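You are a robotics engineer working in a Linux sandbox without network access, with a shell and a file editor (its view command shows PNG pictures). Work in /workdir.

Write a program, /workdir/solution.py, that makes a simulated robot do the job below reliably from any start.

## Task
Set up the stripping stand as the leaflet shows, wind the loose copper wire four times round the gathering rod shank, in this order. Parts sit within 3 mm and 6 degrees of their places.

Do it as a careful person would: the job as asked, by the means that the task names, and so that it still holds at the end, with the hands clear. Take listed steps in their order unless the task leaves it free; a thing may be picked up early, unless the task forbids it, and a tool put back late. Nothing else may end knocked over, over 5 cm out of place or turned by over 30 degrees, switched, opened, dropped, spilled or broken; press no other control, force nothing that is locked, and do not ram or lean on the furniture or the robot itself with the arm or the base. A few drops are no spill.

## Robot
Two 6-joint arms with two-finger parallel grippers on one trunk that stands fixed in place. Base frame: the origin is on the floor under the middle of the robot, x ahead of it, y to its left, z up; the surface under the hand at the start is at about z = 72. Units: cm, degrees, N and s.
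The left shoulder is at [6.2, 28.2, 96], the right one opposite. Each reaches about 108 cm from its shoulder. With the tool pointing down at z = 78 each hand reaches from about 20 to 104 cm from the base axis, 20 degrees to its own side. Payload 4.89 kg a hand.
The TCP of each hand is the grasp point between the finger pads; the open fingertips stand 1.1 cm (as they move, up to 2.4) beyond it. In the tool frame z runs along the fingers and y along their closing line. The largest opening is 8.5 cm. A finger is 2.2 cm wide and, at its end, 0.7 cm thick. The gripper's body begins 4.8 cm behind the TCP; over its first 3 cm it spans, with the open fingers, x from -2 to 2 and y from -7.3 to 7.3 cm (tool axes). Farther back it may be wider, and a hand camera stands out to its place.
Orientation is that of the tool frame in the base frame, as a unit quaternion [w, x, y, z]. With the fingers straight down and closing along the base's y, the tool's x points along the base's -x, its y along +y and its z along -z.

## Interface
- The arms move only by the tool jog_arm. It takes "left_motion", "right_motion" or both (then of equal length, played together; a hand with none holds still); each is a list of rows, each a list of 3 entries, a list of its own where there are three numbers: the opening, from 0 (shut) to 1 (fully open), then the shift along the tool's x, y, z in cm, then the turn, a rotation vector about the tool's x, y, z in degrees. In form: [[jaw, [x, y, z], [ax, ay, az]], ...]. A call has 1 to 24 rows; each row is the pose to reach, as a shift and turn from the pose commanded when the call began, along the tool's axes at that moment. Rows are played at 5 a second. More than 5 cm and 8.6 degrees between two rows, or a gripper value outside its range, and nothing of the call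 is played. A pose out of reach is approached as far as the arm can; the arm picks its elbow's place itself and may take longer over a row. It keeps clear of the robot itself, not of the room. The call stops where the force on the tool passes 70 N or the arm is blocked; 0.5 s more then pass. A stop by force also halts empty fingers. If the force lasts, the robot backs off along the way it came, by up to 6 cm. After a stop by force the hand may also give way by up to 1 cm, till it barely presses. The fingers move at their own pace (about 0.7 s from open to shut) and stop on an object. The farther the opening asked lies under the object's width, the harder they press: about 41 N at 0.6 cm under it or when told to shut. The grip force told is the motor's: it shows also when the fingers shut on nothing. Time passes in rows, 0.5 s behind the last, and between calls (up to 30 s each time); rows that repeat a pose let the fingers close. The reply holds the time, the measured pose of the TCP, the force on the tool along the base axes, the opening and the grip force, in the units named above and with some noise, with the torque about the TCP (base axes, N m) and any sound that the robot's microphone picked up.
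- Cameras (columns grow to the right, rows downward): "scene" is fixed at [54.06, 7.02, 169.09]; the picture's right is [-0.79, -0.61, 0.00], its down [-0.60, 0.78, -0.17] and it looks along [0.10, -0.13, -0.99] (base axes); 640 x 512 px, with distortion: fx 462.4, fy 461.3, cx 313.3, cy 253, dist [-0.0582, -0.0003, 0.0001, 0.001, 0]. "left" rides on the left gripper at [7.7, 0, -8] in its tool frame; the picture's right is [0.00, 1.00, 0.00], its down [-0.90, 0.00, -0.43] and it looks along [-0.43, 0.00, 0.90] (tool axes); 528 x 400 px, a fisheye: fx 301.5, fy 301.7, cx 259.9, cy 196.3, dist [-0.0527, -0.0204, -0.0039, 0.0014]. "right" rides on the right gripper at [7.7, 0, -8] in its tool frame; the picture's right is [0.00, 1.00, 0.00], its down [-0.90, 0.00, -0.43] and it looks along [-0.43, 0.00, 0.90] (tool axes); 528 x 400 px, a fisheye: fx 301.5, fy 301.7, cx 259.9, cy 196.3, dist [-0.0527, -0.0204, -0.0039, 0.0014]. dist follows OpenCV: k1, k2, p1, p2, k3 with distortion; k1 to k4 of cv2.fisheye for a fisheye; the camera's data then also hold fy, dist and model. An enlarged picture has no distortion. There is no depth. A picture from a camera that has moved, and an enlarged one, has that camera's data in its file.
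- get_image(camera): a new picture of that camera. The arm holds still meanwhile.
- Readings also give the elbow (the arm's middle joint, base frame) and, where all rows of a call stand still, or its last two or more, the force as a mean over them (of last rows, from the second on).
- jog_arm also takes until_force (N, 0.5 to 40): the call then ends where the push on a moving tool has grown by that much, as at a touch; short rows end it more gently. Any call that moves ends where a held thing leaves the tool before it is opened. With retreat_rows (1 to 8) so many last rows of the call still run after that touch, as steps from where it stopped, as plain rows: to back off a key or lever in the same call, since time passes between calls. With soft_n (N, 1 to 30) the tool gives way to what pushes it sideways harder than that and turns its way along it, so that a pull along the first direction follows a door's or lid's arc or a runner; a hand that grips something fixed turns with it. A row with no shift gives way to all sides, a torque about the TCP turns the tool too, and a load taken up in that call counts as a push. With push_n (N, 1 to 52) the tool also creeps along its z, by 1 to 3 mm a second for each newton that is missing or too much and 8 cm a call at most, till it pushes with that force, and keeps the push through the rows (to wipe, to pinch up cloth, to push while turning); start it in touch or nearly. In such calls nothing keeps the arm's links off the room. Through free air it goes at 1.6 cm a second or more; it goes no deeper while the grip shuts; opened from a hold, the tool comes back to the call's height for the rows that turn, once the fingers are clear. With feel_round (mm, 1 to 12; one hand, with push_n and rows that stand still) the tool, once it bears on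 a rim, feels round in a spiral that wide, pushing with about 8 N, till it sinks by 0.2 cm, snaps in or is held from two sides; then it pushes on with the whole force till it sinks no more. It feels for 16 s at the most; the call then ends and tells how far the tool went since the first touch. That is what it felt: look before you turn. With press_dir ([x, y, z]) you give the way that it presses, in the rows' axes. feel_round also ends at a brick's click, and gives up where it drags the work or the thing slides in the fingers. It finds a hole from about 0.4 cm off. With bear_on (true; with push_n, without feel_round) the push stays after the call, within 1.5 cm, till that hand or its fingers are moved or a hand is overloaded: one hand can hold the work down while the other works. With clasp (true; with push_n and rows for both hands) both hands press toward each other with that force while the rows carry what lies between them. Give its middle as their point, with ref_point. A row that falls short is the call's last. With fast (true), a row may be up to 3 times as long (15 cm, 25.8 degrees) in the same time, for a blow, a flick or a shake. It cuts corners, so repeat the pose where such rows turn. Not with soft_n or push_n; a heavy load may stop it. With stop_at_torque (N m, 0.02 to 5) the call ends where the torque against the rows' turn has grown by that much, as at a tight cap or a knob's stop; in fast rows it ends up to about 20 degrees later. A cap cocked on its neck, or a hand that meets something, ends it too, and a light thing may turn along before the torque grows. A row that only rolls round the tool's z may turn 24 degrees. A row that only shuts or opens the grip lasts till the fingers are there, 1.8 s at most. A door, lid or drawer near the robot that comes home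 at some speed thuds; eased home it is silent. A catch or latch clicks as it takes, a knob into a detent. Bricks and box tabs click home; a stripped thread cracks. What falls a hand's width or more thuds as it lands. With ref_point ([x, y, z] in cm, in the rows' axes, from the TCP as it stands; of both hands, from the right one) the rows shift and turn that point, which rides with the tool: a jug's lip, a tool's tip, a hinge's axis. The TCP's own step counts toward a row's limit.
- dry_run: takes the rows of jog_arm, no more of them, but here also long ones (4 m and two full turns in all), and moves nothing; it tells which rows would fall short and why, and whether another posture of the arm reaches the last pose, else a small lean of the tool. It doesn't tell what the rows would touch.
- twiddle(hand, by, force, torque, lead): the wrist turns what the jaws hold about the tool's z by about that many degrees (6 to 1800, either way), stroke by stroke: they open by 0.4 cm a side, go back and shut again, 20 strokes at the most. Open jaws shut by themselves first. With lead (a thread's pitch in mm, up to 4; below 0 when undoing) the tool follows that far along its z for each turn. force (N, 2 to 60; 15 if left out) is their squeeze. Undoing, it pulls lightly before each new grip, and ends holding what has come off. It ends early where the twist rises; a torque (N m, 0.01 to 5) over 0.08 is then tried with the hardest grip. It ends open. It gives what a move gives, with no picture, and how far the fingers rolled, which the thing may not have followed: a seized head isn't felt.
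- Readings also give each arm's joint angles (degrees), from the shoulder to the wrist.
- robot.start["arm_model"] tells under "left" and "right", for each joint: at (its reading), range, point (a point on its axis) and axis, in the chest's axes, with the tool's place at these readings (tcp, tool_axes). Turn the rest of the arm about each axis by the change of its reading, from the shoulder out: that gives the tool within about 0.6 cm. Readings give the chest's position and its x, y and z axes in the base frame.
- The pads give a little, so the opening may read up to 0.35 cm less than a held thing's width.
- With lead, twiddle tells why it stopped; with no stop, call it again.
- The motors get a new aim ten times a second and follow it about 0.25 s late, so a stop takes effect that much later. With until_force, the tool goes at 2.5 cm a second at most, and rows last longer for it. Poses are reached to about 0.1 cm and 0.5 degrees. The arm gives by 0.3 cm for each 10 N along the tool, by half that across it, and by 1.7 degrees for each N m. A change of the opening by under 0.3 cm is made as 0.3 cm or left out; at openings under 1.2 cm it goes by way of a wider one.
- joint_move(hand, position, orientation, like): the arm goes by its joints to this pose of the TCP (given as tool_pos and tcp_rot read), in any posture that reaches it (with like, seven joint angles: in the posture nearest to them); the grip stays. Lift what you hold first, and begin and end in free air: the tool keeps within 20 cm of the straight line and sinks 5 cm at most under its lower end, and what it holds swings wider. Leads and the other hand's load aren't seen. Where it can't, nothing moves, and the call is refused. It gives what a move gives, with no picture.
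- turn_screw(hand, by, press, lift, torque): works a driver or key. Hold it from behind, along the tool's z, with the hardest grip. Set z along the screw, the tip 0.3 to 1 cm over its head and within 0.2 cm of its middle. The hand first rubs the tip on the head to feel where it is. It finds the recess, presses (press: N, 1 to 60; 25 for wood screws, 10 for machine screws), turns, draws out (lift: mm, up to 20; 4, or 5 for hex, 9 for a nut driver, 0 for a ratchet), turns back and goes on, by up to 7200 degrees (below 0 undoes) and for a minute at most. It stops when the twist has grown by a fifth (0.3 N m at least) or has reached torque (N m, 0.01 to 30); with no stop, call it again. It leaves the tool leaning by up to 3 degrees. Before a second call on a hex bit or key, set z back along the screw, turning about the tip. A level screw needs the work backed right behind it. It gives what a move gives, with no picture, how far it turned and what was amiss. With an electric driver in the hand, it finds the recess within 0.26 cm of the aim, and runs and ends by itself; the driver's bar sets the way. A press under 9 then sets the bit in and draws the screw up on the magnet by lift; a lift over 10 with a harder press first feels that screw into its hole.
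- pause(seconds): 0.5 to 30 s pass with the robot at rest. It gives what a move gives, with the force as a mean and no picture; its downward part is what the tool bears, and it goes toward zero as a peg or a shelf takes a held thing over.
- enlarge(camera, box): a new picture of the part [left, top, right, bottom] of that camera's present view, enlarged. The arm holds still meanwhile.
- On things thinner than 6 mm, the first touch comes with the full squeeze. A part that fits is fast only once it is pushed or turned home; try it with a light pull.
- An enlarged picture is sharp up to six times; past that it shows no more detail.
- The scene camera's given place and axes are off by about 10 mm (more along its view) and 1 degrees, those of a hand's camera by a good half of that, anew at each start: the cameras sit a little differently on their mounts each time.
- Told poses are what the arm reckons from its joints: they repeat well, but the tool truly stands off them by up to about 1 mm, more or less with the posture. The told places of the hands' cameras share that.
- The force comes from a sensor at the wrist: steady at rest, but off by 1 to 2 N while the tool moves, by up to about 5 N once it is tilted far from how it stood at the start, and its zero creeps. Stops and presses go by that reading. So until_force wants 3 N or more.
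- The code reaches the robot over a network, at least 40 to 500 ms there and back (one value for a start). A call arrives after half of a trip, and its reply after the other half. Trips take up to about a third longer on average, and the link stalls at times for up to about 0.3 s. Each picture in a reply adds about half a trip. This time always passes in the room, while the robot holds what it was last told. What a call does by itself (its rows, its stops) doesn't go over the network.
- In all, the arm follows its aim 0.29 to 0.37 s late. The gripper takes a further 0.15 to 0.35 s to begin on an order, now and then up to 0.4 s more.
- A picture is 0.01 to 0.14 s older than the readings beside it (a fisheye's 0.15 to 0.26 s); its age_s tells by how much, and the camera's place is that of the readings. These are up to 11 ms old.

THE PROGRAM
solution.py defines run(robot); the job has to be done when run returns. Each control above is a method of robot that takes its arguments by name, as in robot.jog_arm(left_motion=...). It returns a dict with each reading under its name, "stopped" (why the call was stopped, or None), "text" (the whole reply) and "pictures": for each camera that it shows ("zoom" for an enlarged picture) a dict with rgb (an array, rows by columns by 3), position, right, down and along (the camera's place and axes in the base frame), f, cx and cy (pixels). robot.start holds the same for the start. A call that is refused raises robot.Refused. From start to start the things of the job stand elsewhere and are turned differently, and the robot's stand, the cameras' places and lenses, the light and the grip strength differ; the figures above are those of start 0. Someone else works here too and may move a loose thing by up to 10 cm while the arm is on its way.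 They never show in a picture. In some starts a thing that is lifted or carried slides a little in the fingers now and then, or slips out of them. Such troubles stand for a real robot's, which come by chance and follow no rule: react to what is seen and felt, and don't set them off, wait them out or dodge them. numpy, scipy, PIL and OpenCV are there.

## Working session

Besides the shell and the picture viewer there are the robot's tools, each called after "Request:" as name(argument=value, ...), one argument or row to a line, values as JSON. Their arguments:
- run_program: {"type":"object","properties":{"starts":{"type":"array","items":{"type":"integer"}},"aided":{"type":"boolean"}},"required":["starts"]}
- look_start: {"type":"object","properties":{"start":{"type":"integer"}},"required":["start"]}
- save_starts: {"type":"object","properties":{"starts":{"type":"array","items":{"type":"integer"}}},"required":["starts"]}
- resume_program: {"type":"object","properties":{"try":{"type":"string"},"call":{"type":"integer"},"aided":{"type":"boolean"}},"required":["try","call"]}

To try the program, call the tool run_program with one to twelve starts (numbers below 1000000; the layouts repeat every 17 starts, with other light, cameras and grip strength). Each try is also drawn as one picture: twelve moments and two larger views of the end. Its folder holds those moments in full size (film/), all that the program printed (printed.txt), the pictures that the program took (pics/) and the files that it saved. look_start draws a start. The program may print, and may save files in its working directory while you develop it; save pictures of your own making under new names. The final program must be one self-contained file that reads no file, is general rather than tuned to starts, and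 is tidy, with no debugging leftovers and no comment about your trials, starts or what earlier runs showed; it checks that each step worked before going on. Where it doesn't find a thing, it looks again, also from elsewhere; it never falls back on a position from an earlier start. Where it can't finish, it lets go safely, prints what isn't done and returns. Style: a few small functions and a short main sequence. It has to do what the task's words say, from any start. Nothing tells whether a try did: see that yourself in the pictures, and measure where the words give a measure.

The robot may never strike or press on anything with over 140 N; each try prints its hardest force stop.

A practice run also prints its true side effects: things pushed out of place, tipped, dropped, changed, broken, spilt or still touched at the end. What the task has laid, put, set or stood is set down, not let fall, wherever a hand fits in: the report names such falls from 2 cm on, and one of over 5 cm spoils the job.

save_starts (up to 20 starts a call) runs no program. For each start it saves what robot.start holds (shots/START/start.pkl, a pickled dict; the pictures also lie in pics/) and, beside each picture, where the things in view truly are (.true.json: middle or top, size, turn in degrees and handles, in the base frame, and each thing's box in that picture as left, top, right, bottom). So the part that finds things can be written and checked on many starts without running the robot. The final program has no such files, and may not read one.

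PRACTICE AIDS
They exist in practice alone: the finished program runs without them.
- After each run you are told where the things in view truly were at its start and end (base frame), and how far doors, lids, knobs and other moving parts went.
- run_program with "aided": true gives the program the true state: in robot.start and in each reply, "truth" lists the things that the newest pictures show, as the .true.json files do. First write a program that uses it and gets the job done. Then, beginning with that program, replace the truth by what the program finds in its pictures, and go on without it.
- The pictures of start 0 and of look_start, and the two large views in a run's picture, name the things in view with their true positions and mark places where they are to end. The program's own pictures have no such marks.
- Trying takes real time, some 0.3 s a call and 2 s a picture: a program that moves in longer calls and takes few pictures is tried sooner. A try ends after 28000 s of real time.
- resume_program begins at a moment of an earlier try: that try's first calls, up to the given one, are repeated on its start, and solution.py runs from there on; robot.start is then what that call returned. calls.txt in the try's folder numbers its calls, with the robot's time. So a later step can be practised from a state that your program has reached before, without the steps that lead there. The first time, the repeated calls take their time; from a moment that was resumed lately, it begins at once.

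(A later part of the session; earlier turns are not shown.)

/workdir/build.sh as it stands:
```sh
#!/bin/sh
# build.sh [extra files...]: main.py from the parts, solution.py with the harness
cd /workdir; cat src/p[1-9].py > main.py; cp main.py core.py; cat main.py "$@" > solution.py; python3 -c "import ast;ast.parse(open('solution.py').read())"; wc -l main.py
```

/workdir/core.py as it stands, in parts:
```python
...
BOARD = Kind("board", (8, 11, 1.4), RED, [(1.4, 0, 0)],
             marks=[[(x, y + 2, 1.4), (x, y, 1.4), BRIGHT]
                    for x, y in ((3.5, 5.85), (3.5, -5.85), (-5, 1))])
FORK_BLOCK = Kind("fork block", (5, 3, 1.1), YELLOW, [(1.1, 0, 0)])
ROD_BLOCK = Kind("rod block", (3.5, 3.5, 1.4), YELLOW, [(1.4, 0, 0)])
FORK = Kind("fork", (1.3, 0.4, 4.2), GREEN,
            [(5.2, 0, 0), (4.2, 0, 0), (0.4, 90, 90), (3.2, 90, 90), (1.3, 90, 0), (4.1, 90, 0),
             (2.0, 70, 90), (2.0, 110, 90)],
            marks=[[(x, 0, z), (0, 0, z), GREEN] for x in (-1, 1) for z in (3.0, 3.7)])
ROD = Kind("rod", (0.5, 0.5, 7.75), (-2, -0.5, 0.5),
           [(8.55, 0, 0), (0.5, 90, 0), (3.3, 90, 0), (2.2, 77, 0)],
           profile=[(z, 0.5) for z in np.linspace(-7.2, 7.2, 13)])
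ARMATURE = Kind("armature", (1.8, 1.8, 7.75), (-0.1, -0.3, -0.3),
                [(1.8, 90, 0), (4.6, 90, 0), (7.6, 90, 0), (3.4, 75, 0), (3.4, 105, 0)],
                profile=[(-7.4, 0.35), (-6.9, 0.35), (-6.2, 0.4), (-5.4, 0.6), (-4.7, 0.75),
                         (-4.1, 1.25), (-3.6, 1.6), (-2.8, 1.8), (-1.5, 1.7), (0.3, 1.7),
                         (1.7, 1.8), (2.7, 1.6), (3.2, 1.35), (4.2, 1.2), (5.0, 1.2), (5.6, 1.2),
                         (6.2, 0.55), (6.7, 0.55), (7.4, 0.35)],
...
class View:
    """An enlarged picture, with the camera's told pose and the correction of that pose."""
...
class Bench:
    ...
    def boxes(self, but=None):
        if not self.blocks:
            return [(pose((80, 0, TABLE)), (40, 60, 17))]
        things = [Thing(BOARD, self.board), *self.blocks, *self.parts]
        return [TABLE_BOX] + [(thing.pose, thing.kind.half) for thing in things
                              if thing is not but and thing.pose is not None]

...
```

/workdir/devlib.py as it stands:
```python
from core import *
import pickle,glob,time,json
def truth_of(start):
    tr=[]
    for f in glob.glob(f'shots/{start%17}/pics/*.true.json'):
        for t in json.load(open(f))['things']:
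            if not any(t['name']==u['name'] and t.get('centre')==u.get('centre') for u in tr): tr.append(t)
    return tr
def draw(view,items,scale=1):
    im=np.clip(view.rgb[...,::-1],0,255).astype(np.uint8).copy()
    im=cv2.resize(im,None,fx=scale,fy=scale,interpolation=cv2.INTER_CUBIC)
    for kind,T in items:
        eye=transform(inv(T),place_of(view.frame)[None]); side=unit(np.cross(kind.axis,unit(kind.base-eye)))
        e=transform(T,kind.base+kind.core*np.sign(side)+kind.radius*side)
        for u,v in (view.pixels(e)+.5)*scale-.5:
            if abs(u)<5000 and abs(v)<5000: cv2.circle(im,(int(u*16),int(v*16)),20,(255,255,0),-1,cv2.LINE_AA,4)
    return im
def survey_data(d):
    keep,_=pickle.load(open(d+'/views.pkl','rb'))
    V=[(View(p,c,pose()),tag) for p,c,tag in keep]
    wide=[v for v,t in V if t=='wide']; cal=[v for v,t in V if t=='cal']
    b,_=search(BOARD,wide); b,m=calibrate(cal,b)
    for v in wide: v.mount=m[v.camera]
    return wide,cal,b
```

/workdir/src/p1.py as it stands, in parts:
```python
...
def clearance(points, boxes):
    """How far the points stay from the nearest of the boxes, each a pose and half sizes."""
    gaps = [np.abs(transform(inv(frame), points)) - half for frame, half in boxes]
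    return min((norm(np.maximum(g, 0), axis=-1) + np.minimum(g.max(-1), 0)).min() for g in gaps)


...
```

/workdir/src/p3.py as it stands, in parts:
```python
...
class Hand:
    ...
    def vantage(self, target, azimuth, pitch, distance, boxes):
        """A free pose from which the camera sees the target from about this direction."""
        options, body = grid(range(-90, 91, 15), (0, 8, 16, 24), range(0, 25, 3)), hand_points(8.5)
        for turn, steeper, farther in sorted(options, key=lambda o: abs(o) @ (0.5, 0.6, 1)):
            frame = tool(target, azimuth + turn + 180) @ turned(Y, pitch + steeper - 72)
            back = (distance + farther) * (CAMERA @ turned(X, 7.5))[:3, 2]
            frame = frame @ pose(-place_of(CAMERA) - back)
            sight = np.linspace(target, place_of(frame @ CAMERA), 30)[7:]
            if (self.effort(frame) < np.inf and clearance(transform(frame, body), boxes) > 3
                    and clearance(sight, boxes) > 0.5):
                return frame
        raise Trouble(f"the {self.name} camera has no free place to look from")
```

```bash
cd /workdir && python3 - <<'E'
import re
p='src/p1.py'; s=open(p).read()
s=s.replace("""    return min((norm(np.maximum(g, 0), axis=-1) + np.minimum(g.max(-1), 0)).min() for g in gaps)""","""    return min([99] + [(norm(np.maximum(g, 0), axis=-1) + np.minimum(g.max(-1), 0)).min() for g in gaps])""")
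open(p,'w').write(s)
p='src/p3.py'; s=open(p).read()
s=s.replace("clearance(sight, boxes) > 0.5","clearance(sight, boxes[1:]) > 0.5")
open(p,'w').write(s)
E
./build.sh harness.py
```

```text
743 main.py
```

Request:
run_program(
  starts=[17,21],
  aided=true,
)

```text
start 17: the program ran to its end; ended at 526 s after 226 calls; force stops 0; side effects: none; picture: runs/018_start17/film.png
truly, at the start (base frame, cm): stand fork middle [70.8, -25.5, 77.2], turned -56.0 degrees; stand fork middle [73.6, -29.6, 77.2], turned -56.0 degrees; gathering rod middle [86.5, 11.1, 80.5], turned -105.0 degrees; scorched armature middle [70.3, 22.6, 73.8], turned -63.0 degrees; loose copper wire middle [68.3, 22.3, 73.4]; gathering rod shank top [86.5, 11.1, 80.5], turned 180.0 degrees; slotted block middle [72.2, -27.6, 73.1], turned -56.0 degrees; rod block middle [86.5, 11.1, 73.4], turned -105.0 degrees
truly, at the end (base frame, cm): stand fork middle [77.3, 0.8, 77.0], turned -90.0 degrees; stand fork middle [77.3, -10.9, 77.0], turned -90.0 degrees; gathering rod middle [68.9, -3.7, 80.6], turned -104.0 degrees; scorched armature middle [77.3, -4.6, 79.9], turned -90.0 degrees; loose copper wire middle [75.6, -5.5, 78.8]; gathering rod shank top [68.9, -3.7, 80.6], turned 79.0 degrees; slotted block middle [72.2, -27.6, 73.1], turned -56.0 degrees
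[151|344]   fit36 armature [0.67] moved [-0.02 -0.04 -0.  ] [ 0.6  0.2 -0.1] err [ 0.05 -0.07  0.02] true yaw -63.0 tilt 0
[153|349]   feel left short 0.08 [ 0.02 -0.04  0.06] [-0.5, -0.1, 1.0] 5.45
[156|352]    !  ['left hand out of reach, approached as far as the arm can: row 21 (row 21: the arm would meet the other arm; short by 2.5 cm and 0.0 degrees)']
[159|368]   feel left short 0.40 [ 0.03 -0.03  0.39] [-1.9, 0.5, 5.5] 3.27
Trouble: the left arm did not get there (row 1 steps farther than a row can; nothing moved).
[171|392] search37 armature 0.68 [70.35 22.73 73.78] z [ 0.44 -0.9   0.01] err [ 0.15 -0.07 -0.02] true yaw -63.0 tilt 0
[176|409] search38 armature 0.69 [70.3  22.74 73.81] z [ 0.46 -0.89 -0.01] err [ 0.1  -0.06  0.01] true yaw -63.0 tilt 0
[176|409] plan left w 3.6 pick yaw -63 lean [ 0.69  0.09 -0.  ] place yaw -90 lean [ 0.  0. -0.] 0.0s
[179|420]   fit39 armature [0.69] moved [-0.06  0.02  0.  ] [ 0.7 -0.4  0. ] err [ 0.04 -0.04  0.01] true yaw -63.0 tilt 0
[181|425]   feel left short 0.06 [-0.02  0.    0.06] [0.3, 0.0, 0.9] 5.45
[184|428]    !  ['left hand out of reach, approached as far as the arm can: row 21 (row 21: the arm would meet the other arm; short by 1.9 cm and 0.0 degrees)']
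[185|433]    !  ['left hand out of reach, approached as far as the arm can: row 2 (row 2: the arm would meet the other arm; short by 4.0 cm and 4.0 degrees)']
[186|435]    !  ['heard: thud']
Trouble: the left arm was stopped on its way.
[197|459] search40 armature 0.53 [79.64 -4.79 73.89] z [-0.16 -0.99  0.03] err [ 2.24  0.01 -5.71] true yaw -90.0 tilt 23
[202|476] search41 armature 0.62 [77.36 -4.87 79.76] z [-0.02 -1.    0.03] err [-0.04 -0.07  0.16] true yaw -90.0 tilt 23
[202|476] plan right w 3.6 pick yaw 89 lean [-1.49 -0.97  0.  ] place yaw 90 lean [ 0.  0. -0.] 0.1s
[205|487]   fit42 armature [0.63] moved [0.07 0.12 0.01] [-0.6 -0.   1.1] err [0.03 0.05 0.17] true yaw -90.0 tilt 23
[207|493]   feel right short 0.00 [ 0. -0. -0.] [-0.3, 0.5, 1.2] 5.45
[212|499]   fit43 armature [0.66 0.63] moved [-0.04  0.3  -0.03] [ 2.3 -0.1 -0.1] err [-0.05  0.25  0.16] true yaw -90.0 tilt 24
[212|499]   fit44 armature [0.66 0.62] moved [-0.03  0.29 -0.03] [ 2.5 -0.6  0.1] err [-0.04  0.23  0.16] true yaw -90.0 tilt 24
[214|505]   feel right short 1.06 [-0.01  0.12  1.05] [0.1, -0.1, -0.3] 3.27
[222|523]   fit45 armature [0.67 0.68] moved [ 0.06 -0.14  0.35] [-2.7 -1.2 -0.4] err [ 0.07 -0.01  0.04] true yaw -90.0 tilt 22
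[223|526] end real 440s pictures 71

start 21: the program ran to its end; ended at 730 s after 304 calls; force stops 1, the hardest at 89 N; side effects: none; picture: runs/018_start21/film.png
truly, at the start (base frame, cm): stand fork middle [88.3, -21.6, 77.2], turned -121.0 degrees; stand fork middle [85.7, -25.9, 77.2], turned -121.0 degrees; gathering rod middle [93.2, 23.4, 80.5], turned -78.0 degrees; scorched armature middle [74.2, 19.4, 73.8], turned -141.0 degrees; loose copper wire middle [73.5, 21.3, 73.4]; gathering rod shank top [93.2, 23.4, 80.5], turned -69.0 degrees; rod block middle [93.2, 23.4, 73.4], turned -78.0 degrees; slotted block middle [87.0, -23.7, 73.1], turned -121.0 degrees
truly, at the end (base frame, cm): stand fork middle [87.3, -5.9, 77.0], turned -91.0 degrees; stand fork middle [87.3, 5.8, 77.0], turned -91.0 degrees; gathering rod middle [78.8, 1.0, 80.5], turned -89.0 degrees; scorched armature middle [77.9, 19.8, 73.8], turned -145.0 degrees; loose copper wire middle [77.2, 21.7, 73.4]; gathering rod shank top [78.8, 1.0, 80.5], turned 13.0 degrees; rod block middle [93.1, 23.5, 73.4], turned -78.0 degrees; leaflet middle [115.6, 8.8, 85.3], turned -79.0 degrees; slotted block middle [87.4, -23.1, 73.1], turned -113.0 degrees
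ilt 6
[238|553]   feel left short 0.02 [0.02 0.01 0.  ] [0.0, 0.4, -0.7] 5.45
[241|556]    !  ['left hand out of reach, approached as far as the arm can: row 17 (row 17: the arm would meet the other arm; short by 1.3 cm and 3.0 degrees)']
[244|572]   feel left short 0.07 [-0.05  0.03  0.04] [-1.0, 0.1, -1.2] 3.27
Trouble: the left arm was stopped on its way.
[257|599] search57 armature 0.76 [78.08 19.84 73.7 ] z [-0.81 -0.58 -0.01] err [ 0.28  0.04 -0.1 ] true yaw -144.0 tilt 11
[262|617] search58 armature 0.74 [77.91 19.89 73.79] z [-0.81 -0.59  0.  ] err [ 0.11  0.09 -0.01] true yaw -144.0 tilt 11
[262|617] plan left w 3.6 pick yaw 36 lean [-0.69 -0.33  0.  ] place yaw 90 lean [-0.01 -4.    0.  ] 0.0s
[265|626]   fit59 armature [0.82] moved [-0.05  0.02  0.  ] [-0.7  0.2  0. ] err [ 0.06  0.12 -0.01] true yaw -144.0 tilt 11
[267|631]   feel left short 0.04 [-0.03  0.01  0.01] [0.0, 0.5, 0.2] 5.45
[270|634]    !  ['left hand out of reach, approached as far as the arm can: row 17 (row 17: the arm would meet the other arm; short by 1.3 cm and 3.0 degrees)']
[273|650]   feel left short 0.06 [-0.03  0.04  0.04] [-0.2, 0.3, -0.8] 3.27
Trouble: the left arm was stopped on its way.
[286|677] search60 armature 0.75 [78.08 19.86 73.72] z [-0.82 -0.58 -0.01] err [ 0.28 -0.04 -0.08] true yaw -144.0 tilt 11
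[291|695] search61 armature 0.75 [77.89 19.93 73.77] z [-0.81 -0.58  0.01] err [ 0.09  0.03 -0.03] true yaw -144.0 tilt 11
[291|695] plan left w 3.6 pick yaw 35 lean [-0.94 -0.26  0.  ] place yaw 90 lean [-0.01 -4.    0.  ] 0.0s
[294|703]   fit62 armature [0.8] moved [-0.06 -0.01  0.04] [-0.1  0.6 -0.2] err [0.03 0.02 0.01] true yaw -144.0 tilt 11
[296|709]   feel left short 0.04 [-0.03 -0.02 -0.03] [0.5, 0.4, -0.2] 5.45
[299|712]    !  ['left hand out of reach, approached as far as the arm can: row 17 (row 17: the arm would meet the other arm; short by 0.9 cm and 2.0 degrees)']
[302|727]   feel left short 0.09 [-0.01 -0.03  0.08] [-0.2, 0.5, -1.4] 3.27
Trouble: the left arm was stopped on its way.
Traceback (most recent call last):
  File "solution.py", line 816, in run
    _run(Spy(robot))
    ~~~~^^^^^^^^^^^^
  File "solution.py", line 742, in run
    persist(bench, seat, part)
    ~~~~~~~^^^^^^^^^^^^^^^^^^^
  File "solution.py", line 812, in persist
    return _persist(bench, step, *a, **k)
  File "solution.py", line 735, in persist
    raise Trouble(f"gave up after {tries} tries")
<run_path>.Trouble: gave up after 5 tries

[304|730] end real 629s pictures 97
```

```bash
cd /workdir && cut -c1-190 runs/018_start17/printed.txt | head -70; echo; cut -c1-190 runs/018_start21/printed.txt | head -75
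```

```text
[0|0] ===== find_board
[23|51] ===== seat fork
[28|75] search5 fork 0.63 [ 70.82 -25.49  77.18] z [-0.02 -0.    1.  ] err [ 0.02  0.01 -0.02] true yaw -56.0 tilt 0
[28|75] plan right w 0.8 pick yaw 36 lean [ 0.13 -1.18  0.  ] place yaw -0 lean [ 0.  0. -0.] 0.1s
[31|85]   fit6 fork [0.74] moved [ 0.08  0.09 -0.  ] [ 2.2 -1.8 -0.6] err [ 0.1   0.1  -0.03] true yaw -56.0 tilt 0
[33|91]   feel right short 0.05 [ 0.    0.05 -0.  ] [0.1, 0.0, 1.1] 2.57
[38|98]   fit7 fork [0.9  0.92] moved [-0.03  0.07  0.19] [0.  0.8 0.6] err [0.01 0.1  0.16] true yaw -90.0 tilt 1
[38|98]   fit8 fork [0.9  0.93] moved [-0.02  0.1   0.21] [-0.3  1.2  1. ] err [0.02 0.13 0.17] true yaw -90.0 tilt 1
[40|104]   feel right short 0.81 [0.04 0.06 0.8 ] [0.4, 0.9, 1.1] 0.79
[48|122]   fit9 fork [0.83 0.91] moved [ 0.02  0.01 -0.08] [ 0.1 -0.4 -1.3] err [ 0.05  0.05 -0.08] true yaw -91.0 tilt 0
[48|122] ===== seat fork
[52|130] search10 fork 0.61 [ 73.61 -29.59  77.12] z [-0.02 -0.01  1.  ] err [ 0.01  0.01 -0.08] true yaw -56.0 tilt 0
[52|130] plan right w 0.8 pick yaw 35 lean [ 0.38 -0.89  0.  ] place yaw -0 lean [ 0.  0. -0.] 0.1s
[55|140]   fit11 fork [0.73] moved [0.1  0.06 0.02] [ 1.6 -1.6  0.1] err [ 0.1   0.08 -0.07] true yaw -56.0 tilt 0
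[57|146]   feel right short 0.08 [0.07 0.01 0.03] [0.0, 0.3, 0.5] 2.61
[62|152]   fit12 fork [0.87 0.91] moved [-0.07  0.06 -0.06] [-0.4  1.1  0.3] err [0.05 0.02 0.18] true yaw -90.0 tilt 0
[62|152]   fit13 fork [0.86 0.92] moved [-0.06  0.11 -0.09] [-1.1  1.2  0.4] err [0.06 0.06 0.15] true yaw -90.0 tilt 0
[64|158]   feel right short 0.75 [0.01 0.04 0.75] [0.4, 0.6, 1.7] 0.79
[72|176]   fit14 fork [0.82 0.87] moved [-0.01  0.01 -0.09] [-0.6 -0.4 -1.3] err [-0.01  0.05 -0.09] true yaw -90.0 tilt 0
[72|176] ===== seat rod
[77|188] search15 rod 0.70 [86.51 11.15 80.34] z [-0.  0.  1.] err [ 0.01  0.05 -0.16] true yaw -105.0 tilt 0
[77|188] plan left w 1.0 pick yaw -20 lean [-0.05 -0.21  0.  ] place yaw -25 lean [ 0.  0. -0.] 0.5s
[80|197]   fit16 rod [0.72] moved [ 0.25 -0.11  0.03] [-0.5 -2.4  0.7] err [ 0.26 -0.05 -0.13] true yaw -105.0 tilt 0
[82|202]   feel left short 0.03 [ 0.   -0.03 -0.  ] [-0.2, 0.0, 0.3] 2.81
[87|210]   fit17 rod [0.62 0.65] moved [-0.02  0.02  0.05] [1.3 0.1 0.1] err [0.02 0.05 0.02] true yaw -106.0 tilt 0
[87|210]   fit18 rod [0.78 0.6 ] moved [-0.02  0.05 -1.87] [-0.5  0.1  0.3] err [ 0.02  0.08 -1.89] true yaw -106.0 tilt 0
[90|212]   fit19 rod [0.61 0.5 ] moved [ 0.01  0.03 -0.04] [1.1 1.6 0. ] err [ 0.01  0.04 -1.93] true yaw -106.0 tilt 1
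[90|212]   fit20 rod [0.67 0.64] moved [-0.08  0.01  2.12] [ 0.3 -1.7 -0.4] err [-0.08  0.02  0.24] true yaw -106.0 tilt 1
[93|214]   fit21 rod [0.66 0.62] moved [ 0.1  -0.06 -0.28] [1.2 2.1 0.1] err [0.01 0.03 0.01] true yaw -105.0 tilt 2
[93|214]   fit22 rod [0.73 0.64] moved [ 0.03 -0.06 -1.93] [0.4 0.5 0.4] err [-0.06  0.03 -1.65] true yaw -105.0 tilt 2
[96|216]   fit23 rod [0.7 0.5] moved [ 0.01  0.03 -0.37] [ 0.5  1.8 -0.2] err [-0.05  0.02 -2.03] true yaw -106.0 tilt 2
[96|216]   fit24 rod [0.75 0.53] moved [ 0.01  0.02 -1.92] [-0.3  0.   0.2] err [-0.06  0.01 -3.58] true yaw -106.0 tilt 2
[99|218]   fit25 rod [0.69 0.47] moved [-0.03  0.   -0.25] [ 0.4  2.  -0.9] err [-0.04  0.09 -3.83] true yaw -106.0 tilt 1
[99|218]   fit26 rod [0.67 0.65] moved [-0.02 -0.01  3.77] [ 0.  -0.5 -0. ] err [-0.04  0.08  0.19] true yaw -106.0 tilt 1
[102|220]   fit27 rod [0.66 0.64] moved [ 0.05 -0.03 -0.15] [1.1 2.  0.2] err [-0.04  0.02  0.08] true yaw -106.0 tilt 2
[102|220]   fit28 rod [0.73 0.57] moved [-0.02 -0.01 -1.86] [-0.4  0.  -0.4] err [-0.11  0.03 -1.62] true yaw -106.0 tilt 2
[105|222]   fit29 rod [0.65 0.52] moved [0.03 0.   0.43] [ 0.3  0.9 -0.4] err [-0.07  0.09 -1.19] true yaw -106.0 tilt 2
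[105|222]   fit30 rod [0.72 0.51] moved [ 0.01  0.02 -0.25] [0.9 2.4 0.2] err [-0.09  0.11 -1.88] true yaw -106.0 tilt 2
[107|227]   feel left short 0.06 [ 0.02 -0.05 -0.03] [-0.6, 0.2, 0.4] 0.99
[115|244]   fit31 rod [0.84 0.79] moved [ 0.02 -0.   -0.11] [0.2 0.3 1.7] err [ 0.04  0.   -0.16] true yaw -104.0 tilt 0
[115|244] ===== seat armature
[120|257] search32 armature 0.71 [70.41 22.55 73.76] z [ 0.45 -0.89 -0.01] err [ 0.11 -0.05 -0.04] true yaw -63.0 tilt 0
[120|257] plan left w 3.6 pick yaw -63 lean [ 0.19  1.36 -0.  ] place yaw -90 lean [ 0.  0. -0.] 0.0s
[123|267]   fit33 armature [0.68] moved [-0.04 -0.    0.  ] [-0.3  0.1 -0.1] err [ 0.07 -0.05 -0.04] true yaw -63.0 tilt 0
[125|273]   feel left short 0.09 [ 0.   -0.08 -0.03] [-0.4, -0.2, 0.7] 5.45
[128|276]    !  ['left hand out of reach, approached as far as the arm can: row 20 (row 20: the arm would meet the other arm; short by 2.3 cm and 0.0 degrees)']
[131|291]   feel left short 0.05 [ 0.02 -0.01  0.04] [-0.1, -0.1, -1.4] 3.27
Trouble: the left arm did not get there (row 1 steps farther than a row can; nothing moved).
[143|316] search34 armature 0.71 [70.36 22.63 73.82] z [ 0.45 -0.89  0.  ] err [ 0.06 -0.07  0.02] true yaw -63.0 tilt 0
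[148|333] search35 armature 0.70 [70.36 22.67 73.82] z [ 0.46 -0.89 -0.01] err [ 0.06 -0.03  0.02] true yaw -63.0 tilt 0
[148|333] plan left w 3.6 pick yaw -63 lean [ 0.12  1.39 -0.  ] place yaw -90 lean [ 0.  0. -0.] 0.1s
[151|344]   fit36 armature [0.67] moved [-0.02 -0.04 -0.  ] [ 0.6  0.2 -0.1] err [ 0.05 -0.07  0.02] true yaw -63.0 tilt 0
[153|349]   feel left short 0.08 [ 0.02 -0.04  0.06] [-0.5, -0.1, 1.0] 5.45
[156|352]    !  ['left hand out of reach, approached as far as the arm can: row 21 (row 21: the arm would meet the other arm; short by 2.5 cm and 0.0 degrees)']
[159|368]   feel left short 0.40 [ 0.03 -0.03  0.39] [-1.9, 0.5, 5.5] 3.27
Trouble: the left arm did not get there (row 1 steps farther than a row can; nothing moved).
[171|392] search37 armature 0.68 [70.35 22.73 73.78] z [ 0.44 -0.9   0.01] err [ 0.15 -0.07 -0.02] true yaw -63.0 tilt 0
[176|409] search38 armature 0.69 [70.3  22.74 73.81] z [ 0.46 -0.89 -0.01] err [ 0.1  -0.06  0.01] true yaw -63.0 tilt 0
[176|409] plan left w 3.6 pick yaw -63 lean [ 0.69  0.09 -0.  ] place yaw -90 lean [ 0.  0. -0.] 0.0s
[179|420]   fit39 armature [0.69] moved [-0.06  0.02  0.  ] [ 0.7 -0.4  0. ] err [ 0.04 -0.04  0.01] true yaw -63.0 tilt 0
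[181|425]   feel left short 0.06 [-0.02  0.    0.06] [0.3, 0.0, 0.9] 5.45
[184|428]    !  ['left hand out of reach, approached as far as the arm can: row 21 (row 21: the arm would meet the other arm; short by 1.9 cm and 0.0 degrees)']
[185|433]    !  ['left hand out of reach, approached as far as the arm can: row 2 (row 2: the arm would meet the other arm; short by 4.0 cm and 4.0 degrees)']
[186|435]    !  ['heard: thud']
Trouble: the left arm was stopped on its way.
[197|459] search40 armature 0.53 [79.64 -4.79 73.89] z [-0.16 -0.99  0.03] err [ 2.24  0.01 -5.71] true yaw -90.0 tilt 23
[202|476] search41 armature 0.62 [77.36 -4.87 79.76] z [-0.02 -1.    0.03] err [-0.04 -0.07  0.16] true yaw -90.0 tilt 23
[202|476] plan right w 3.6 pick yaw 89 lean [-1.49 -0.97  0.  ] place yaw 90 lean [ 0.  0. -0.] 0.1s
[205|487]   fit42 armature [0.63] moved [0.07 0.12 0.01] [-0.6 -0.   1.1] err [0.03 0.05 0.17] true yaw -90.0 tilt 23
[207|493]   feel right short 0.00 [ 0. -0. -0.] [-0.3, 0.5, 1.2] 5.45

[0|0] ===== find_board
[23|52] ===== seat fork
[28|77] search5 fork 0.59 [ 85.86 -25.69  77.17] z [-0.04 -0.07  1.  ] err [ 0.16  0.21 -0.03] true yaw -121.0 tilt 0
[28|77] plan right w 0.8 pick yaw -26 lean [ -1.38 -12.98   0.  ] place yaw -0 lean [ -0.04 -12.     0.  ] 0.1s
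[31|85]   fit6 fork [0.62] moved [ 0.09 -0.12  0.01] [-4.  -3.4  0.6] err [ 0.24  0.1  -0.01] true yaw -121.0 tilt 0
[33|91]   feel right short 0.06 [ 0.03 -0.05 -0.02] [0.5, 0.6, -0.2] 2.6
[38|100]   fit7 fork [0.9  0.96] moved [-0.02  0.03  0.14] [-0.3  0.8  0.6] err [0.09 0.02 0.12] true yaw -90.0 tilt 1
[38|100]   fit8 fork [0.9  0.95] moved [0.07 0.03 0.15] [-0.3  3.  -0.4] err [0.19 0.02 0.13] true yaw -90.0 tilt 1
[40|106]   feel right short 0.69 [0.08 0.01 0.69] [0.5, 0.3, 0.3] 0.8
[48|126]   fit9 fork [0.87 0.91] moved [ 0.04 -0.   -0.1 ] [ 0.1 -0.2 -1.1] err [ 0.08  0.03 -0.1 ] true yaw -91.0 tilt 0
[48|126] ===== seat fork
[52|134] search10 fork 0.62 [ 88.39 -21.01  77.25] z [-0.04 -0.04  1.  ] err [0.09 0.09 0.05] true yaw -117.0 tilt 0
[52|134] plan right w 0.8 pick yaw -22 lean [ 2.13 -2.13  0.  ] place yaw -0 lean [ 0.01  0.   -0.  ] 0.1s
[55|142]   fit11 fork [0.68] moved [ 0.07 -0.04  0.01] [-2.  -1.2 -1.1] err [0.16 0.05 0.07] true yaw -117.0 tilt 0
[57|148]   feel right short 0.03 [0.   0.   0.03] [0.0, 0.0, 0.2] 2.6
[62|154]   fit12 fork [0.88 0.95] moved [-0.02  0.06  0.06] [-0.3  1.9  0.8] err [0.01 0.03 0.05] true yaw -90.0 tilt 1
[62|154]   fit13 fork [0.88 0.95] moved [-0.01  0.09  0.08] [-0.6  2.3  0.8] err [0.02 0.06 0.08] true yaw -90.0 tilt 1
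[64|160]   feel right short 0.77 [0.01 0.03 0.77] [0.7, 0.2, 0.9] 0.8
[72|180]   fit14 fork [0.87 0.91] moved [ 0.02  0.01 -0.11] [-0.5 -0.2 -1.2] err [ 0.    0.04 -0.11] true yaw -91.0 tilt 0
[72|180] ===== seat rod
[77|193] search15 rod 0.70 [93.22 23.49 80.29] z [-0.01  0.    1.  ] err [ 0.02  0.09 -0.21] true yaw -78.0 tilt 0
[77|193] plan left w 1.0 pick yaw -9 lean [-0.03 -0.54  0.  ] place yaw -20 lean [ 0.01  0.   -0.  ] 0.3s
[80|201]   fit16 rod [0.76] moved [ 0.27 -0.06 -0.02] [-0.9 -1.7  0.5] err [ 0.28  0.03 -0.22] true yaw -78.0 tilt 0
[82|207]   feel left short 0.08 [-0.04  0.01 -0.07] [0.2, 0.0, -0.1] 2.85
[87|214]   fit17 rod [0.62 0.59] moved [0.08 0.05 0.01] [1.2 1.1 1.4] err [ 0.01  0.03 -0.35] true yaw -89.0 tilt 0
[87|214]   fit18 rod [0.83 0.61] moved [ 0.04  0.04 -1.98] [-0.4  0.4  0. ] err [-0.03  0.02 -2.35] true yaw -89.0 tilt 0
[90|216]   fit19 rod [0.71 0.48] moved [-0.04  0.   -0.62] [0.4 1.1 0. ] err [ 0.04  0.1  -2.92] true yaw -89.0 tilt 1
[90|216]   fit20 rod [0.68 0.68] moved [-0.05  0.02  2.44] [-0.4 -1.2 -0.4] err [0.03 0.13 0.13] true yaw -89.0 tilt 1
[93|218]   fit21 rod [0.62 0.63] moved [ 0.08 -0.02 -0.22] [1.7 2.2 1. ] err [ 0.1   0.05 -0.14] true yaw -89.0 tilt 2
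[93|218]   fit22 rod [0.81 0.68] moved [ 0.01  0.01 -1.93] [ 0.   0.5 -0.7] err [ 0.04  0.08 -1.86] true yaw -89.0 tilt 2
[96|221]   fit23 rod [0.71 0.52] moved [ 0.01  0.01 -0.24] [ 1.5  2.  -0.1] err [-0.    0.07 -2.01] true yaw -88.0 tilt 1
[96|221]   fit24 rod [0.79 0.55] moved [-0.    0.02 -1.86] [ 0.1  0.1 -1.3] err [-0.01  0.08 -3.63] true yaw -88.0 tilt 1
[99|223]   fit25 rod [0.69 0.49] moved [-0.04 -0.   -0.42] [0.5 1.6 0.4] err [-0.03  0.18 -4.03] true yaw -86.0 tilt 1
[99|223]   fit26 rod [0.69 0.71] moved [ 0.01 -0.02  3.77] [ 0.3 -0.5  1. ] err [0.02 0.16 0.16] true yaw -86.0 tilt 1
[102|225]   fit27 rod [0.64 0.63] moved [ 0.08 -0.05 -0.24] [1.1 2.  0.1] err [ 0.04  0.06 -0.09] true yaw -87.0 tilt 1
[102|225]   fit28 rod [0.8  0.65] moved [ 0.   -0.08 -1.91] [ 0.3 -0.3  0.4] err [-0.05  0.03 -1.76] true yaw -87.0 tilt 1
[105|227]   fit29 rod [0.73 0.53] moved [-0.01  0.04 -0.21] [ 0.8  2.3 -0.3] err [-0.03  0.11 -1.98] true yaw -88.0 tilt 1
[105|227]   fit30 rod [0.59 0.72] moved [0.03 0.07 2.06] [-0.6  0.8 -0.1] err [0.   0.14 0.29] true yaw -88.0 tilt 1
[109|240]   feel left short 0.05 [-0.03 -0.03  0.  ] [0.2, 0.4, -1.3] 1.0
Trouble: the rod did not go into its seat.
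[121|265] search31 rod 0.64 [76.18 -3.69 72.55] z [-0.   -1.    0.01] err [-16.92 -27.19  -7.95] true yaw -78.0 tilt 0
[121|265] search32 armature 0.77 [74.4  19.36 73.84] z [-0.78 -0.63  0.02] err [ 0.2  -0.04  0.04] true yaw -141.0 tilt 0
[126|283] search33 rod 0.48 [76.16 -3.74 72.44] z [ 0.01  1.   -0.  ] err [-16.94 -27.24  -8.06] true yaw -78.0 tilt 0
Trouble: no hand can take the rod where it is.
[136|308] search34 rod 0.69 [93.25 23.34 80.47] z [-0.02 -0.01  1.  ] err [ 0.15 -0.16 -0.03] true yaw -78.0 tilt 0
[136|308] search35 armature 0.76 [74.42 19.41 73.71] z [-0.78 -0.62  0.  ] err [ 0.22  0.01 -0.09] true yaw -141.0 tilt 0
[141|328] search36 rod 0.70 [93.15 23.54 80.31] z [-0.01  0.    1.  ] err [ 0.05  0.04 -0.19] true yaw -78.0 tilt 0
[141|328] plan left w 1.0 pick yaw -11 lean [-0.19 -0.72  0.  ] place yaw -20 lean [ 0.01  0.   -0.  ] 0.3s
[144|337]   fit37 rod [0.75] moved [ 0.21 -0.05  0.02] [-0.8 -1.6  0.1] err [ 0.27 -0.01 -0.17] true yaw -78.0 tilt 0
[146|343]   feel left short 0.06 [ 0.02 -0.05  0.03] [0.1, -0.1, 0.0] 2.85
[151|350]   fit38 rod [0.6  0.66] moved [-0.02  0.11  0.15] [ 1.1  0.9 -0.2] err [ 0.    0.09 -0.04] true yaw -88.0 tilt 0
[151|350]   fit39 rod [0.83 0.61] moved [-0.02  0.1  -2.09] [-0.4  0.6  0.7] err [ 0.    0.07 -2.28] true yaw -88.0 tilt 0
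[154|352]   fit40 rod [0.72 0.45] moved [-0.05 -0.01 -0.71] [0.7 0.9 0.1] err [-0.03  0.1  -2.99] true yaw -88.0 tilt 0
[154|352]   fit41 rod [0.7  0.72] moved [-0.08  0.01  2.47] [-0.2 -1.3  0.7] err [-0.05  0.12  0.2 ] true yaw -88.0 tilt 0
[157|354]   fit42 rod [0.63 0.64] moved [ 0.05 -0.04 -0.24] [ 1.4  1.7 -0.4] err [ 0.05  0.06 -0.08] true yaw -89.0 tilt 1
[157|354]   fit43 rod [0.81 0.68] moved [-0.   -0.05 -1.88] [ 0.4  0.4 -0.8] err [ 0.01  0.05 -1.73] true yaw -89.0 tilt 1
[160|356]   fit44 rod [0.73 0.54] moved [ 0.02  0.01 -0.26] [0.8 1.4 0.3] err [ 0.02  0.11 -2.01] true yaw -89.0 tilt 1
[160|356]   fit45 rod [0.79 0.53] moved [ 0.01  0.01 -1.97] [-1.3 -0.4  0.3] err [ 0.01  0.11 -3.72] true yaw -89.0 tilt 1
[163|358]   fit46 rod [0.69 0.51] moved [-0.04  0.06 -0.16] [1.5 1.9 0.2] err [-0.02  0.14 -3.8 ] true yaw -88.0 tilt 1
[163|358]   fit47 rod [0.71 0.5 ] moved [-0.05  0.05 -0.35] [1.4 1.9 0.3] err [-0.03  0.13 -3.98] true yaw -88.0 tilt 1
[165|364]   feel left short 0.04 [-0.02  0.01  0.03] [-0.1, 0.3, -1.2] 1.0
[173|382]   fit48 rod [0.8  0.78] moved [-0.01 -0.02 -0.25] [-0.3  0.3  0.3] err [ 0.01 -0.   -0.21] true yaw -89.0 tilt 0
[173|382] ===== seat armature
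[178|395] search49 armature 0.75 [74.21 19.43 73.84] z [-0.78 -0.62  0.01] err [0.01 0.03 0.04] true yaw -141.0 tilt 0
[178|395] plan left w 3.6 pick yaw 39 lean [-1.29 -0.23  0.  ] place yaw 90 lean [-0.01 -4.    0.  ] 0.0s
[181|404]   fit50 armature [0.8] moved [-0.02  0.01 -0.01] [-0.1  0.   0.1] err [-0.    0.04  0.02] true yaw -141.0 tilt 0
[183|409]   feel left short 0.09 [ 0.07 -0.04 -0.03] [-0.4, 0.0, -0.2] 5.35
[186|412]    !  ['left hand out of reach, approached as far as the arm can: row 17 (row 17: the arm would meet the other arm; short by 1.6 cm and 4.0 degrees)']
[189|428]   feel left short 0.06 [-0.01 -0.05  0.03] [0.2, -0.1, -3.3] 3.27
Trouble: the left arm was stopped on its way.
[202|454] search51 armature 0.76 [74.25 19.37 73.69] z [-0.79 -0.61  0.  ] err [ 0.15  0.07 -0.11] true yaw -142.0 tilt 0
[207|473] search52 armature 0.74 [74.08 19.39 73.77] z [-0.79 -0.62 -0.01] err [-0.02  0.09 -0.03] true yaw -142.0 tilt 0
[207|473] plan left w 3.6 pick yaw 38 lean [ 0.   -0.42  0.  ] place yaw 90 lean [-0.01 -4.    0.  ] 0.0s
[210|481]   fit53 armature [0.79] moved [ 0.03 -0.    0.08] [-0.5  0.1  0.1] err [0.01 0.09 0.05] true yaw -142.0 tilt 0
[212|487]   feel left short 0.05 [-0.02  0.   -0.04] [-0.1, 0.0, 0.4] 5.45
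```

View /workdir/runs/018_start17/film.png

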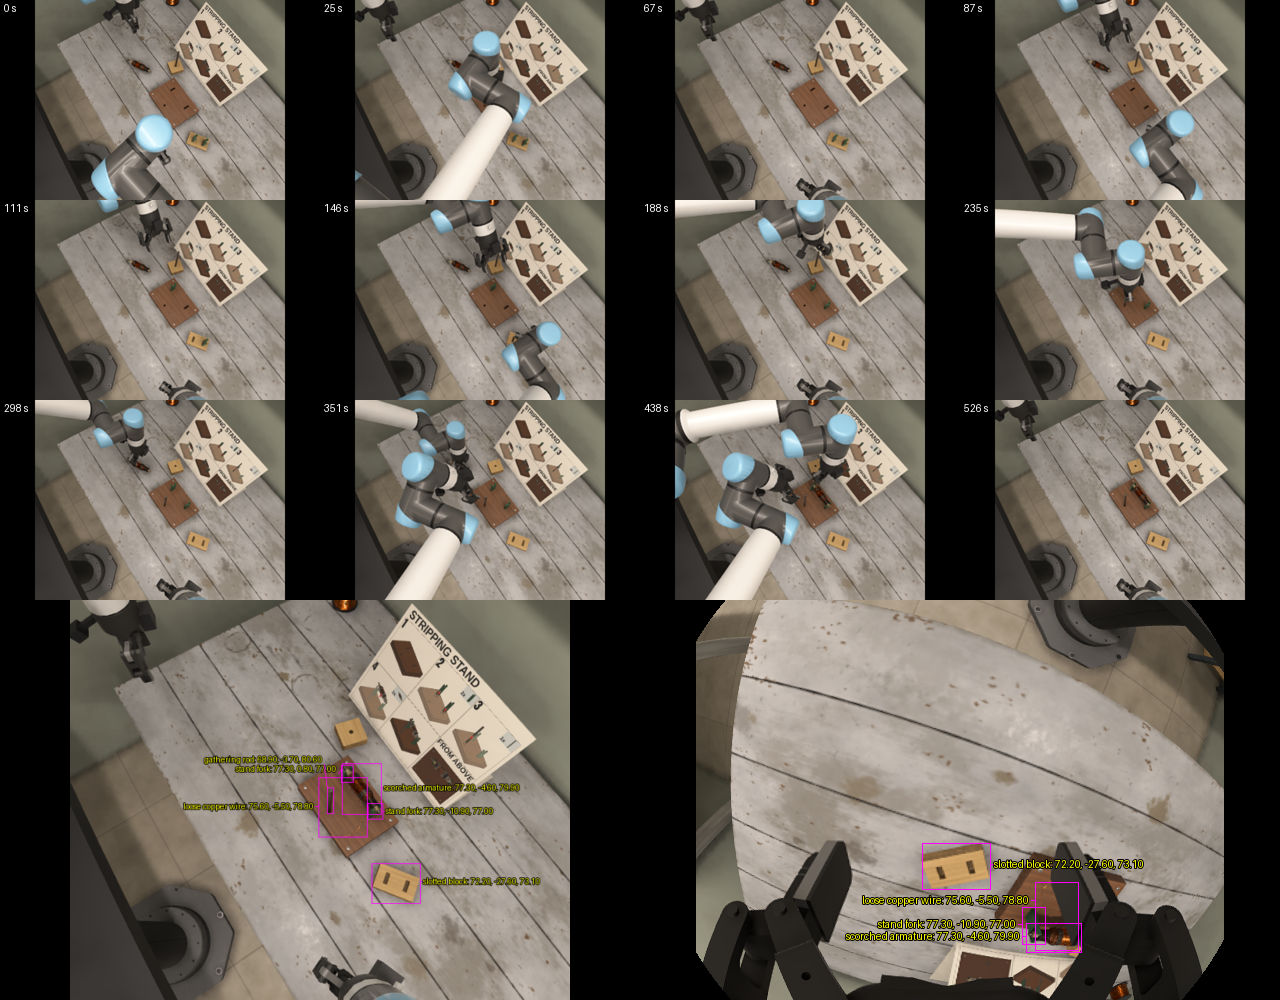

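```bash
cd /workdir && cat >> devlib.py <<'E'
KINDS={k.name:k for k in (FORK,ROD,ARMATURE,BOARD,FORK_BLOCK,ROD_BLOCK)}
def load(f):
    d=pickle.load(open(glob.glob(f)[0],'rb')); d['V']=[View(p,c,m) for p,c,m,t in d['views']]; d['truth']=[t for p,c,m,t in d['views']]; d['K']=KINDS.get(d.get('kind')); return d
def sheet(ims,out,n=None):
    n=n or len(ims); ims=list(ims)+[np.zeros_like(ims[0])]*(-len(ims)%n)
    cv2.imwrite(out,np.vstack([np.hstack(ims[i:i+n]) for i in range(0,len(ims),n)]))
E
OMP_NUM_THREADS=1 python3 - <<'E'
from devlib import *
a=load('runs/018_start17/f017*'); b=load('runs/018_start17/f018*')
sheet([draw(v,[(ROD,a['T'])]) for v in a['V']]+[draw(v,[(ROD,b['T'])]) for v in b['V']],'tmp/a.png',2)
print(a['span'])
E
```

```text
(-99, np.float64(1.7950174215486516))
```

View /workdir/tmp/a.png

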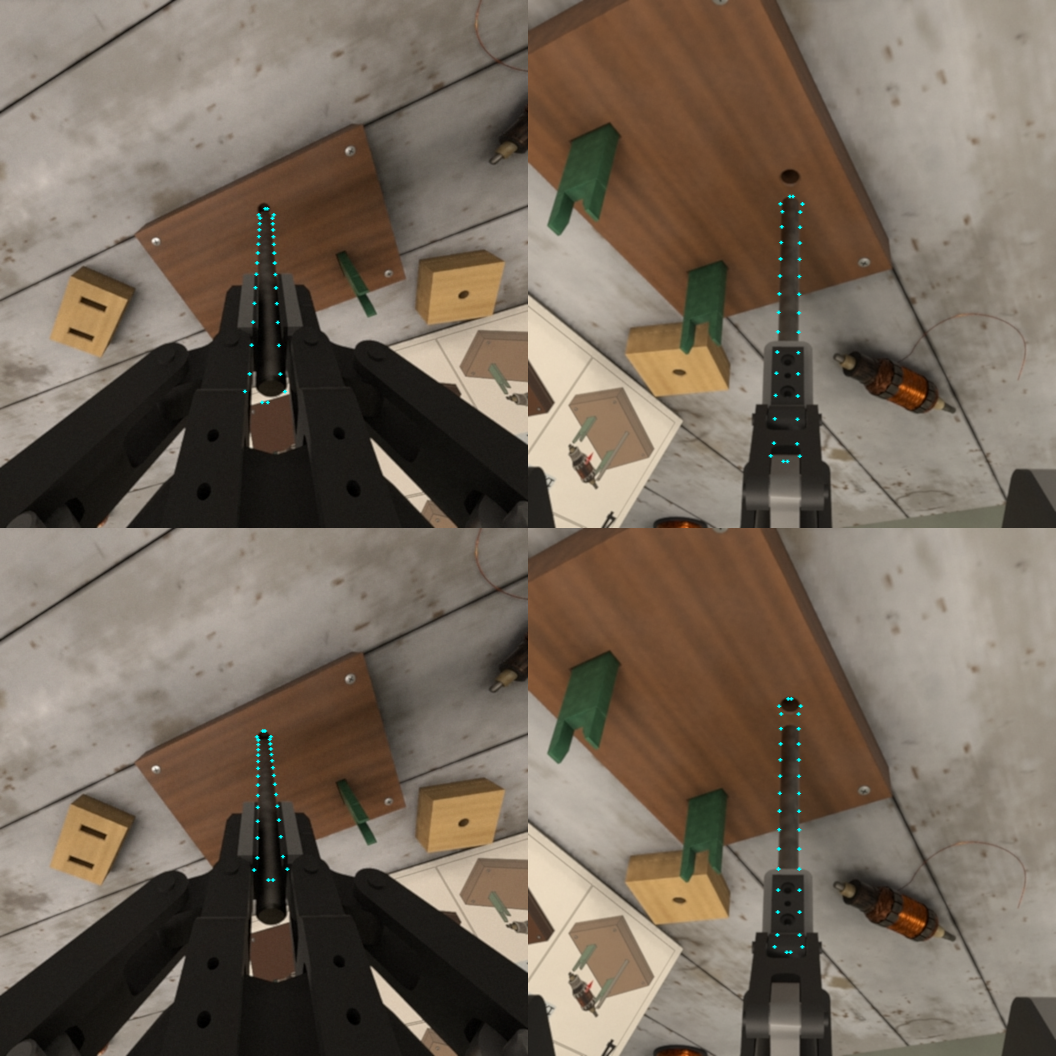

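```bash
cd /workdir && grep -n -B3 -A2 -i "force\|stopp" runs/018_start21/printed.txt | cut -c1-200 | sed -n 1,60p | grep -i -A1 -B2 "N\b" | head -30; OMP_NUM_THREADS=1 python3 - <<'E'
from devlib import *
a=load('runs/018_start17/f043*'); b=load('runs/018_start17/f045*')
sheet([draw(v,[(ARMATURE,a['T'])]) for v in a['V']]+[draw(v,[(ARMATURE,b['T'])]) for v in b['V']],'tmp/a.png',2)
print(a['truth'][0])
E
```

```text
67-[183|409]   feel left short 0.09 [ 0.07 -0.04 -0.03] [-0.4, 0.0, -0.2] 5.35
68-[186|412]    !  ['left hand out of reach, approached as far as the arm can: row 17 (row 17: the arm would meet the other arm; short by 1.6 cm and 4.0 degrees)']
69-[189|428]   feel left short 0.06 [-0.01 -0.05  0.03] [0.2, -0.1, -3.3] 3.27
70:Trouble: the left arm was stopped on its way.
71-[202|454] search51 armature 0.76 [74.25 19.37 73.69] z [-0.79 -0.61  0.  ] err [ 0.15  0.07 -0.11] true yaw -142.0 tilt 0
--
74-[210|481]   fit53 armature [0.79] moved [ 0.03 -0.    0.08] [-0.5  0.1  0.1] err [0.01 0.09 0.05] true yaw -142.0 tilt 0
75-[212|487]   feel left short 0.05 [-0.02  0.   -0.04] [-0.1, 0.0, 0.4] 5.45
76-[215|490]    !  ['left hand out of reach, approached as far as the arm can: row 17 (row 17: the arm would meet the other arm; short by 2.0 cm and 5.0 degrees)']
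77:[216|494]    ! stopped in row 12 (left hand): the force on the tool passed its limit at 89 N (the readings are from after the []
78-[217|497]    !  ['heard: thud']
79:Trouble: the left arm was stopped on its way.
80-[228|522] search54 armature 0.74 [78.06 19.95 73.84] z [-0.81 -0.59  0.01] err [0.26 0.05 0.04] true yaw -144.0 tilt 6
--
--
84-[238|553]   feel left short 0.02 [0.02 0.01 0.  ] [0.0, 0.4, -0.7] 5.45
85-[241|556]    !  ['left hand out of reach, approached as far as the arm can: row 17 (row 17: the arm would meet the other arm; short by 1.3 cm and 3.0 degrees)']
86-[244|572]   feel left short 0.07 [-0.05  0.03  0.04] [-1.0, 0.1, -1.2] 3.27
87:Trouble: the left arm was stopped on its way.
88-[257|599] search57 armature 0.76 [78.08 19.84 73.7 ] z [-0.81 -0.58 -0.01] err [ 0.28  0.04 -0.1 ] true yaw -144.0 tilt 11
--
--
92-[267|631]   feel left short 0.04 [-0.03  0.01  0.01] [0.0, 0.5, 0.2] 5.45
93-[270|634]    !  ['left hand out of reach, approached as far as the arm can: row 17 (row 17: the arm would meet the other arm; short by 1.3 cm and 3.0 degrees)']
94-[273|650]   feel left short 0.06 [-0.03  0.04  0.04] [-0.2, 0.3, -0.8] 3.27
95:Trouble: the left arm was stopped on its way.
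96-[286|677] search60 armature 0.75 [78.08 19.86 73.72] z [-0.82 -0.58 -0.01] err [ 0.28 -0.04 -0.08] true yaw -144.0 tilt 11
--
--
100-[296|709]   feel left short 0.04 [-0.03 -0.02 -0.03] [0.5, 0.4, -0.2] 5.45
[{'name': 'stand fork', 'centre': [77.3, 0.8, 77.0], 'size': [0.8, 2.6, 8.4], 'yaw': -90.0, 'tilt': 0, 'foot_top_z': [72.8, 81.2]}, {'name': 'stand fork', 'centre': [77.3, -10.8, 77.0], 'size': [0.8, 2.6, 8.4], 'yaw': -90.0, 'tilt': 0, 'foot_top_z': [72.8, 81.2]}, {'name': 'gathering rod', 'centre': [68.9, -3.7, 80.6], 'size': [1.0, 1.0, 15.5], 'yaw': -104.0, 'tilt': 3, 'foot_top_z': [72.8, 88.3]}, {'name': 'scorched armature', 'centre': [77.3, -4.0, 83.9], 'size': [15.5, 3.6, 3.6], 'yaw': -90.0, 'tilt': 24, 'foot_top_z': [81.3, 86.6]}, {'name': 'loose copper wire', 'centre': [75.4, -4.8, 83.3], 'corners': [[78.9, -4.6, 84.0], [79.0, -2.2, 84.2], [63.6, -5.3, 83.3], [66.2, -10.3, 80.8]], 'top_z': 85.7}, {'name': 'gathering rod shank', 'top': [68.9, -3.7, 80.6], 'size': [11.4, 1.0], 'yaw': 79.0}, {'name': 'rod block', 'centre': [86.5, 11.1, 73.4], 'size': [7.0, 7.0, 2.8], 'yaw': -105.0, 'tilt': 0, 'foot_top_z': [72.0, 74.8]}, {'name': 'leaflet', 'centre': [102.8, 0.9, 85.3], 'size': [42.0, 19.3, 26.5], 'yaw': -92.0, 'tilt': 0, 'foot_top_z': [72.0, 98.5]}, {'name': 'slotted block', 'centre': [72.2, -27.6, 73.1], 'size': [10.0, 6.0, 2.2], 'yaw': -56.0, 'tilt': 0, 'foot_top_z': [72.0, 74.2]}]
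```

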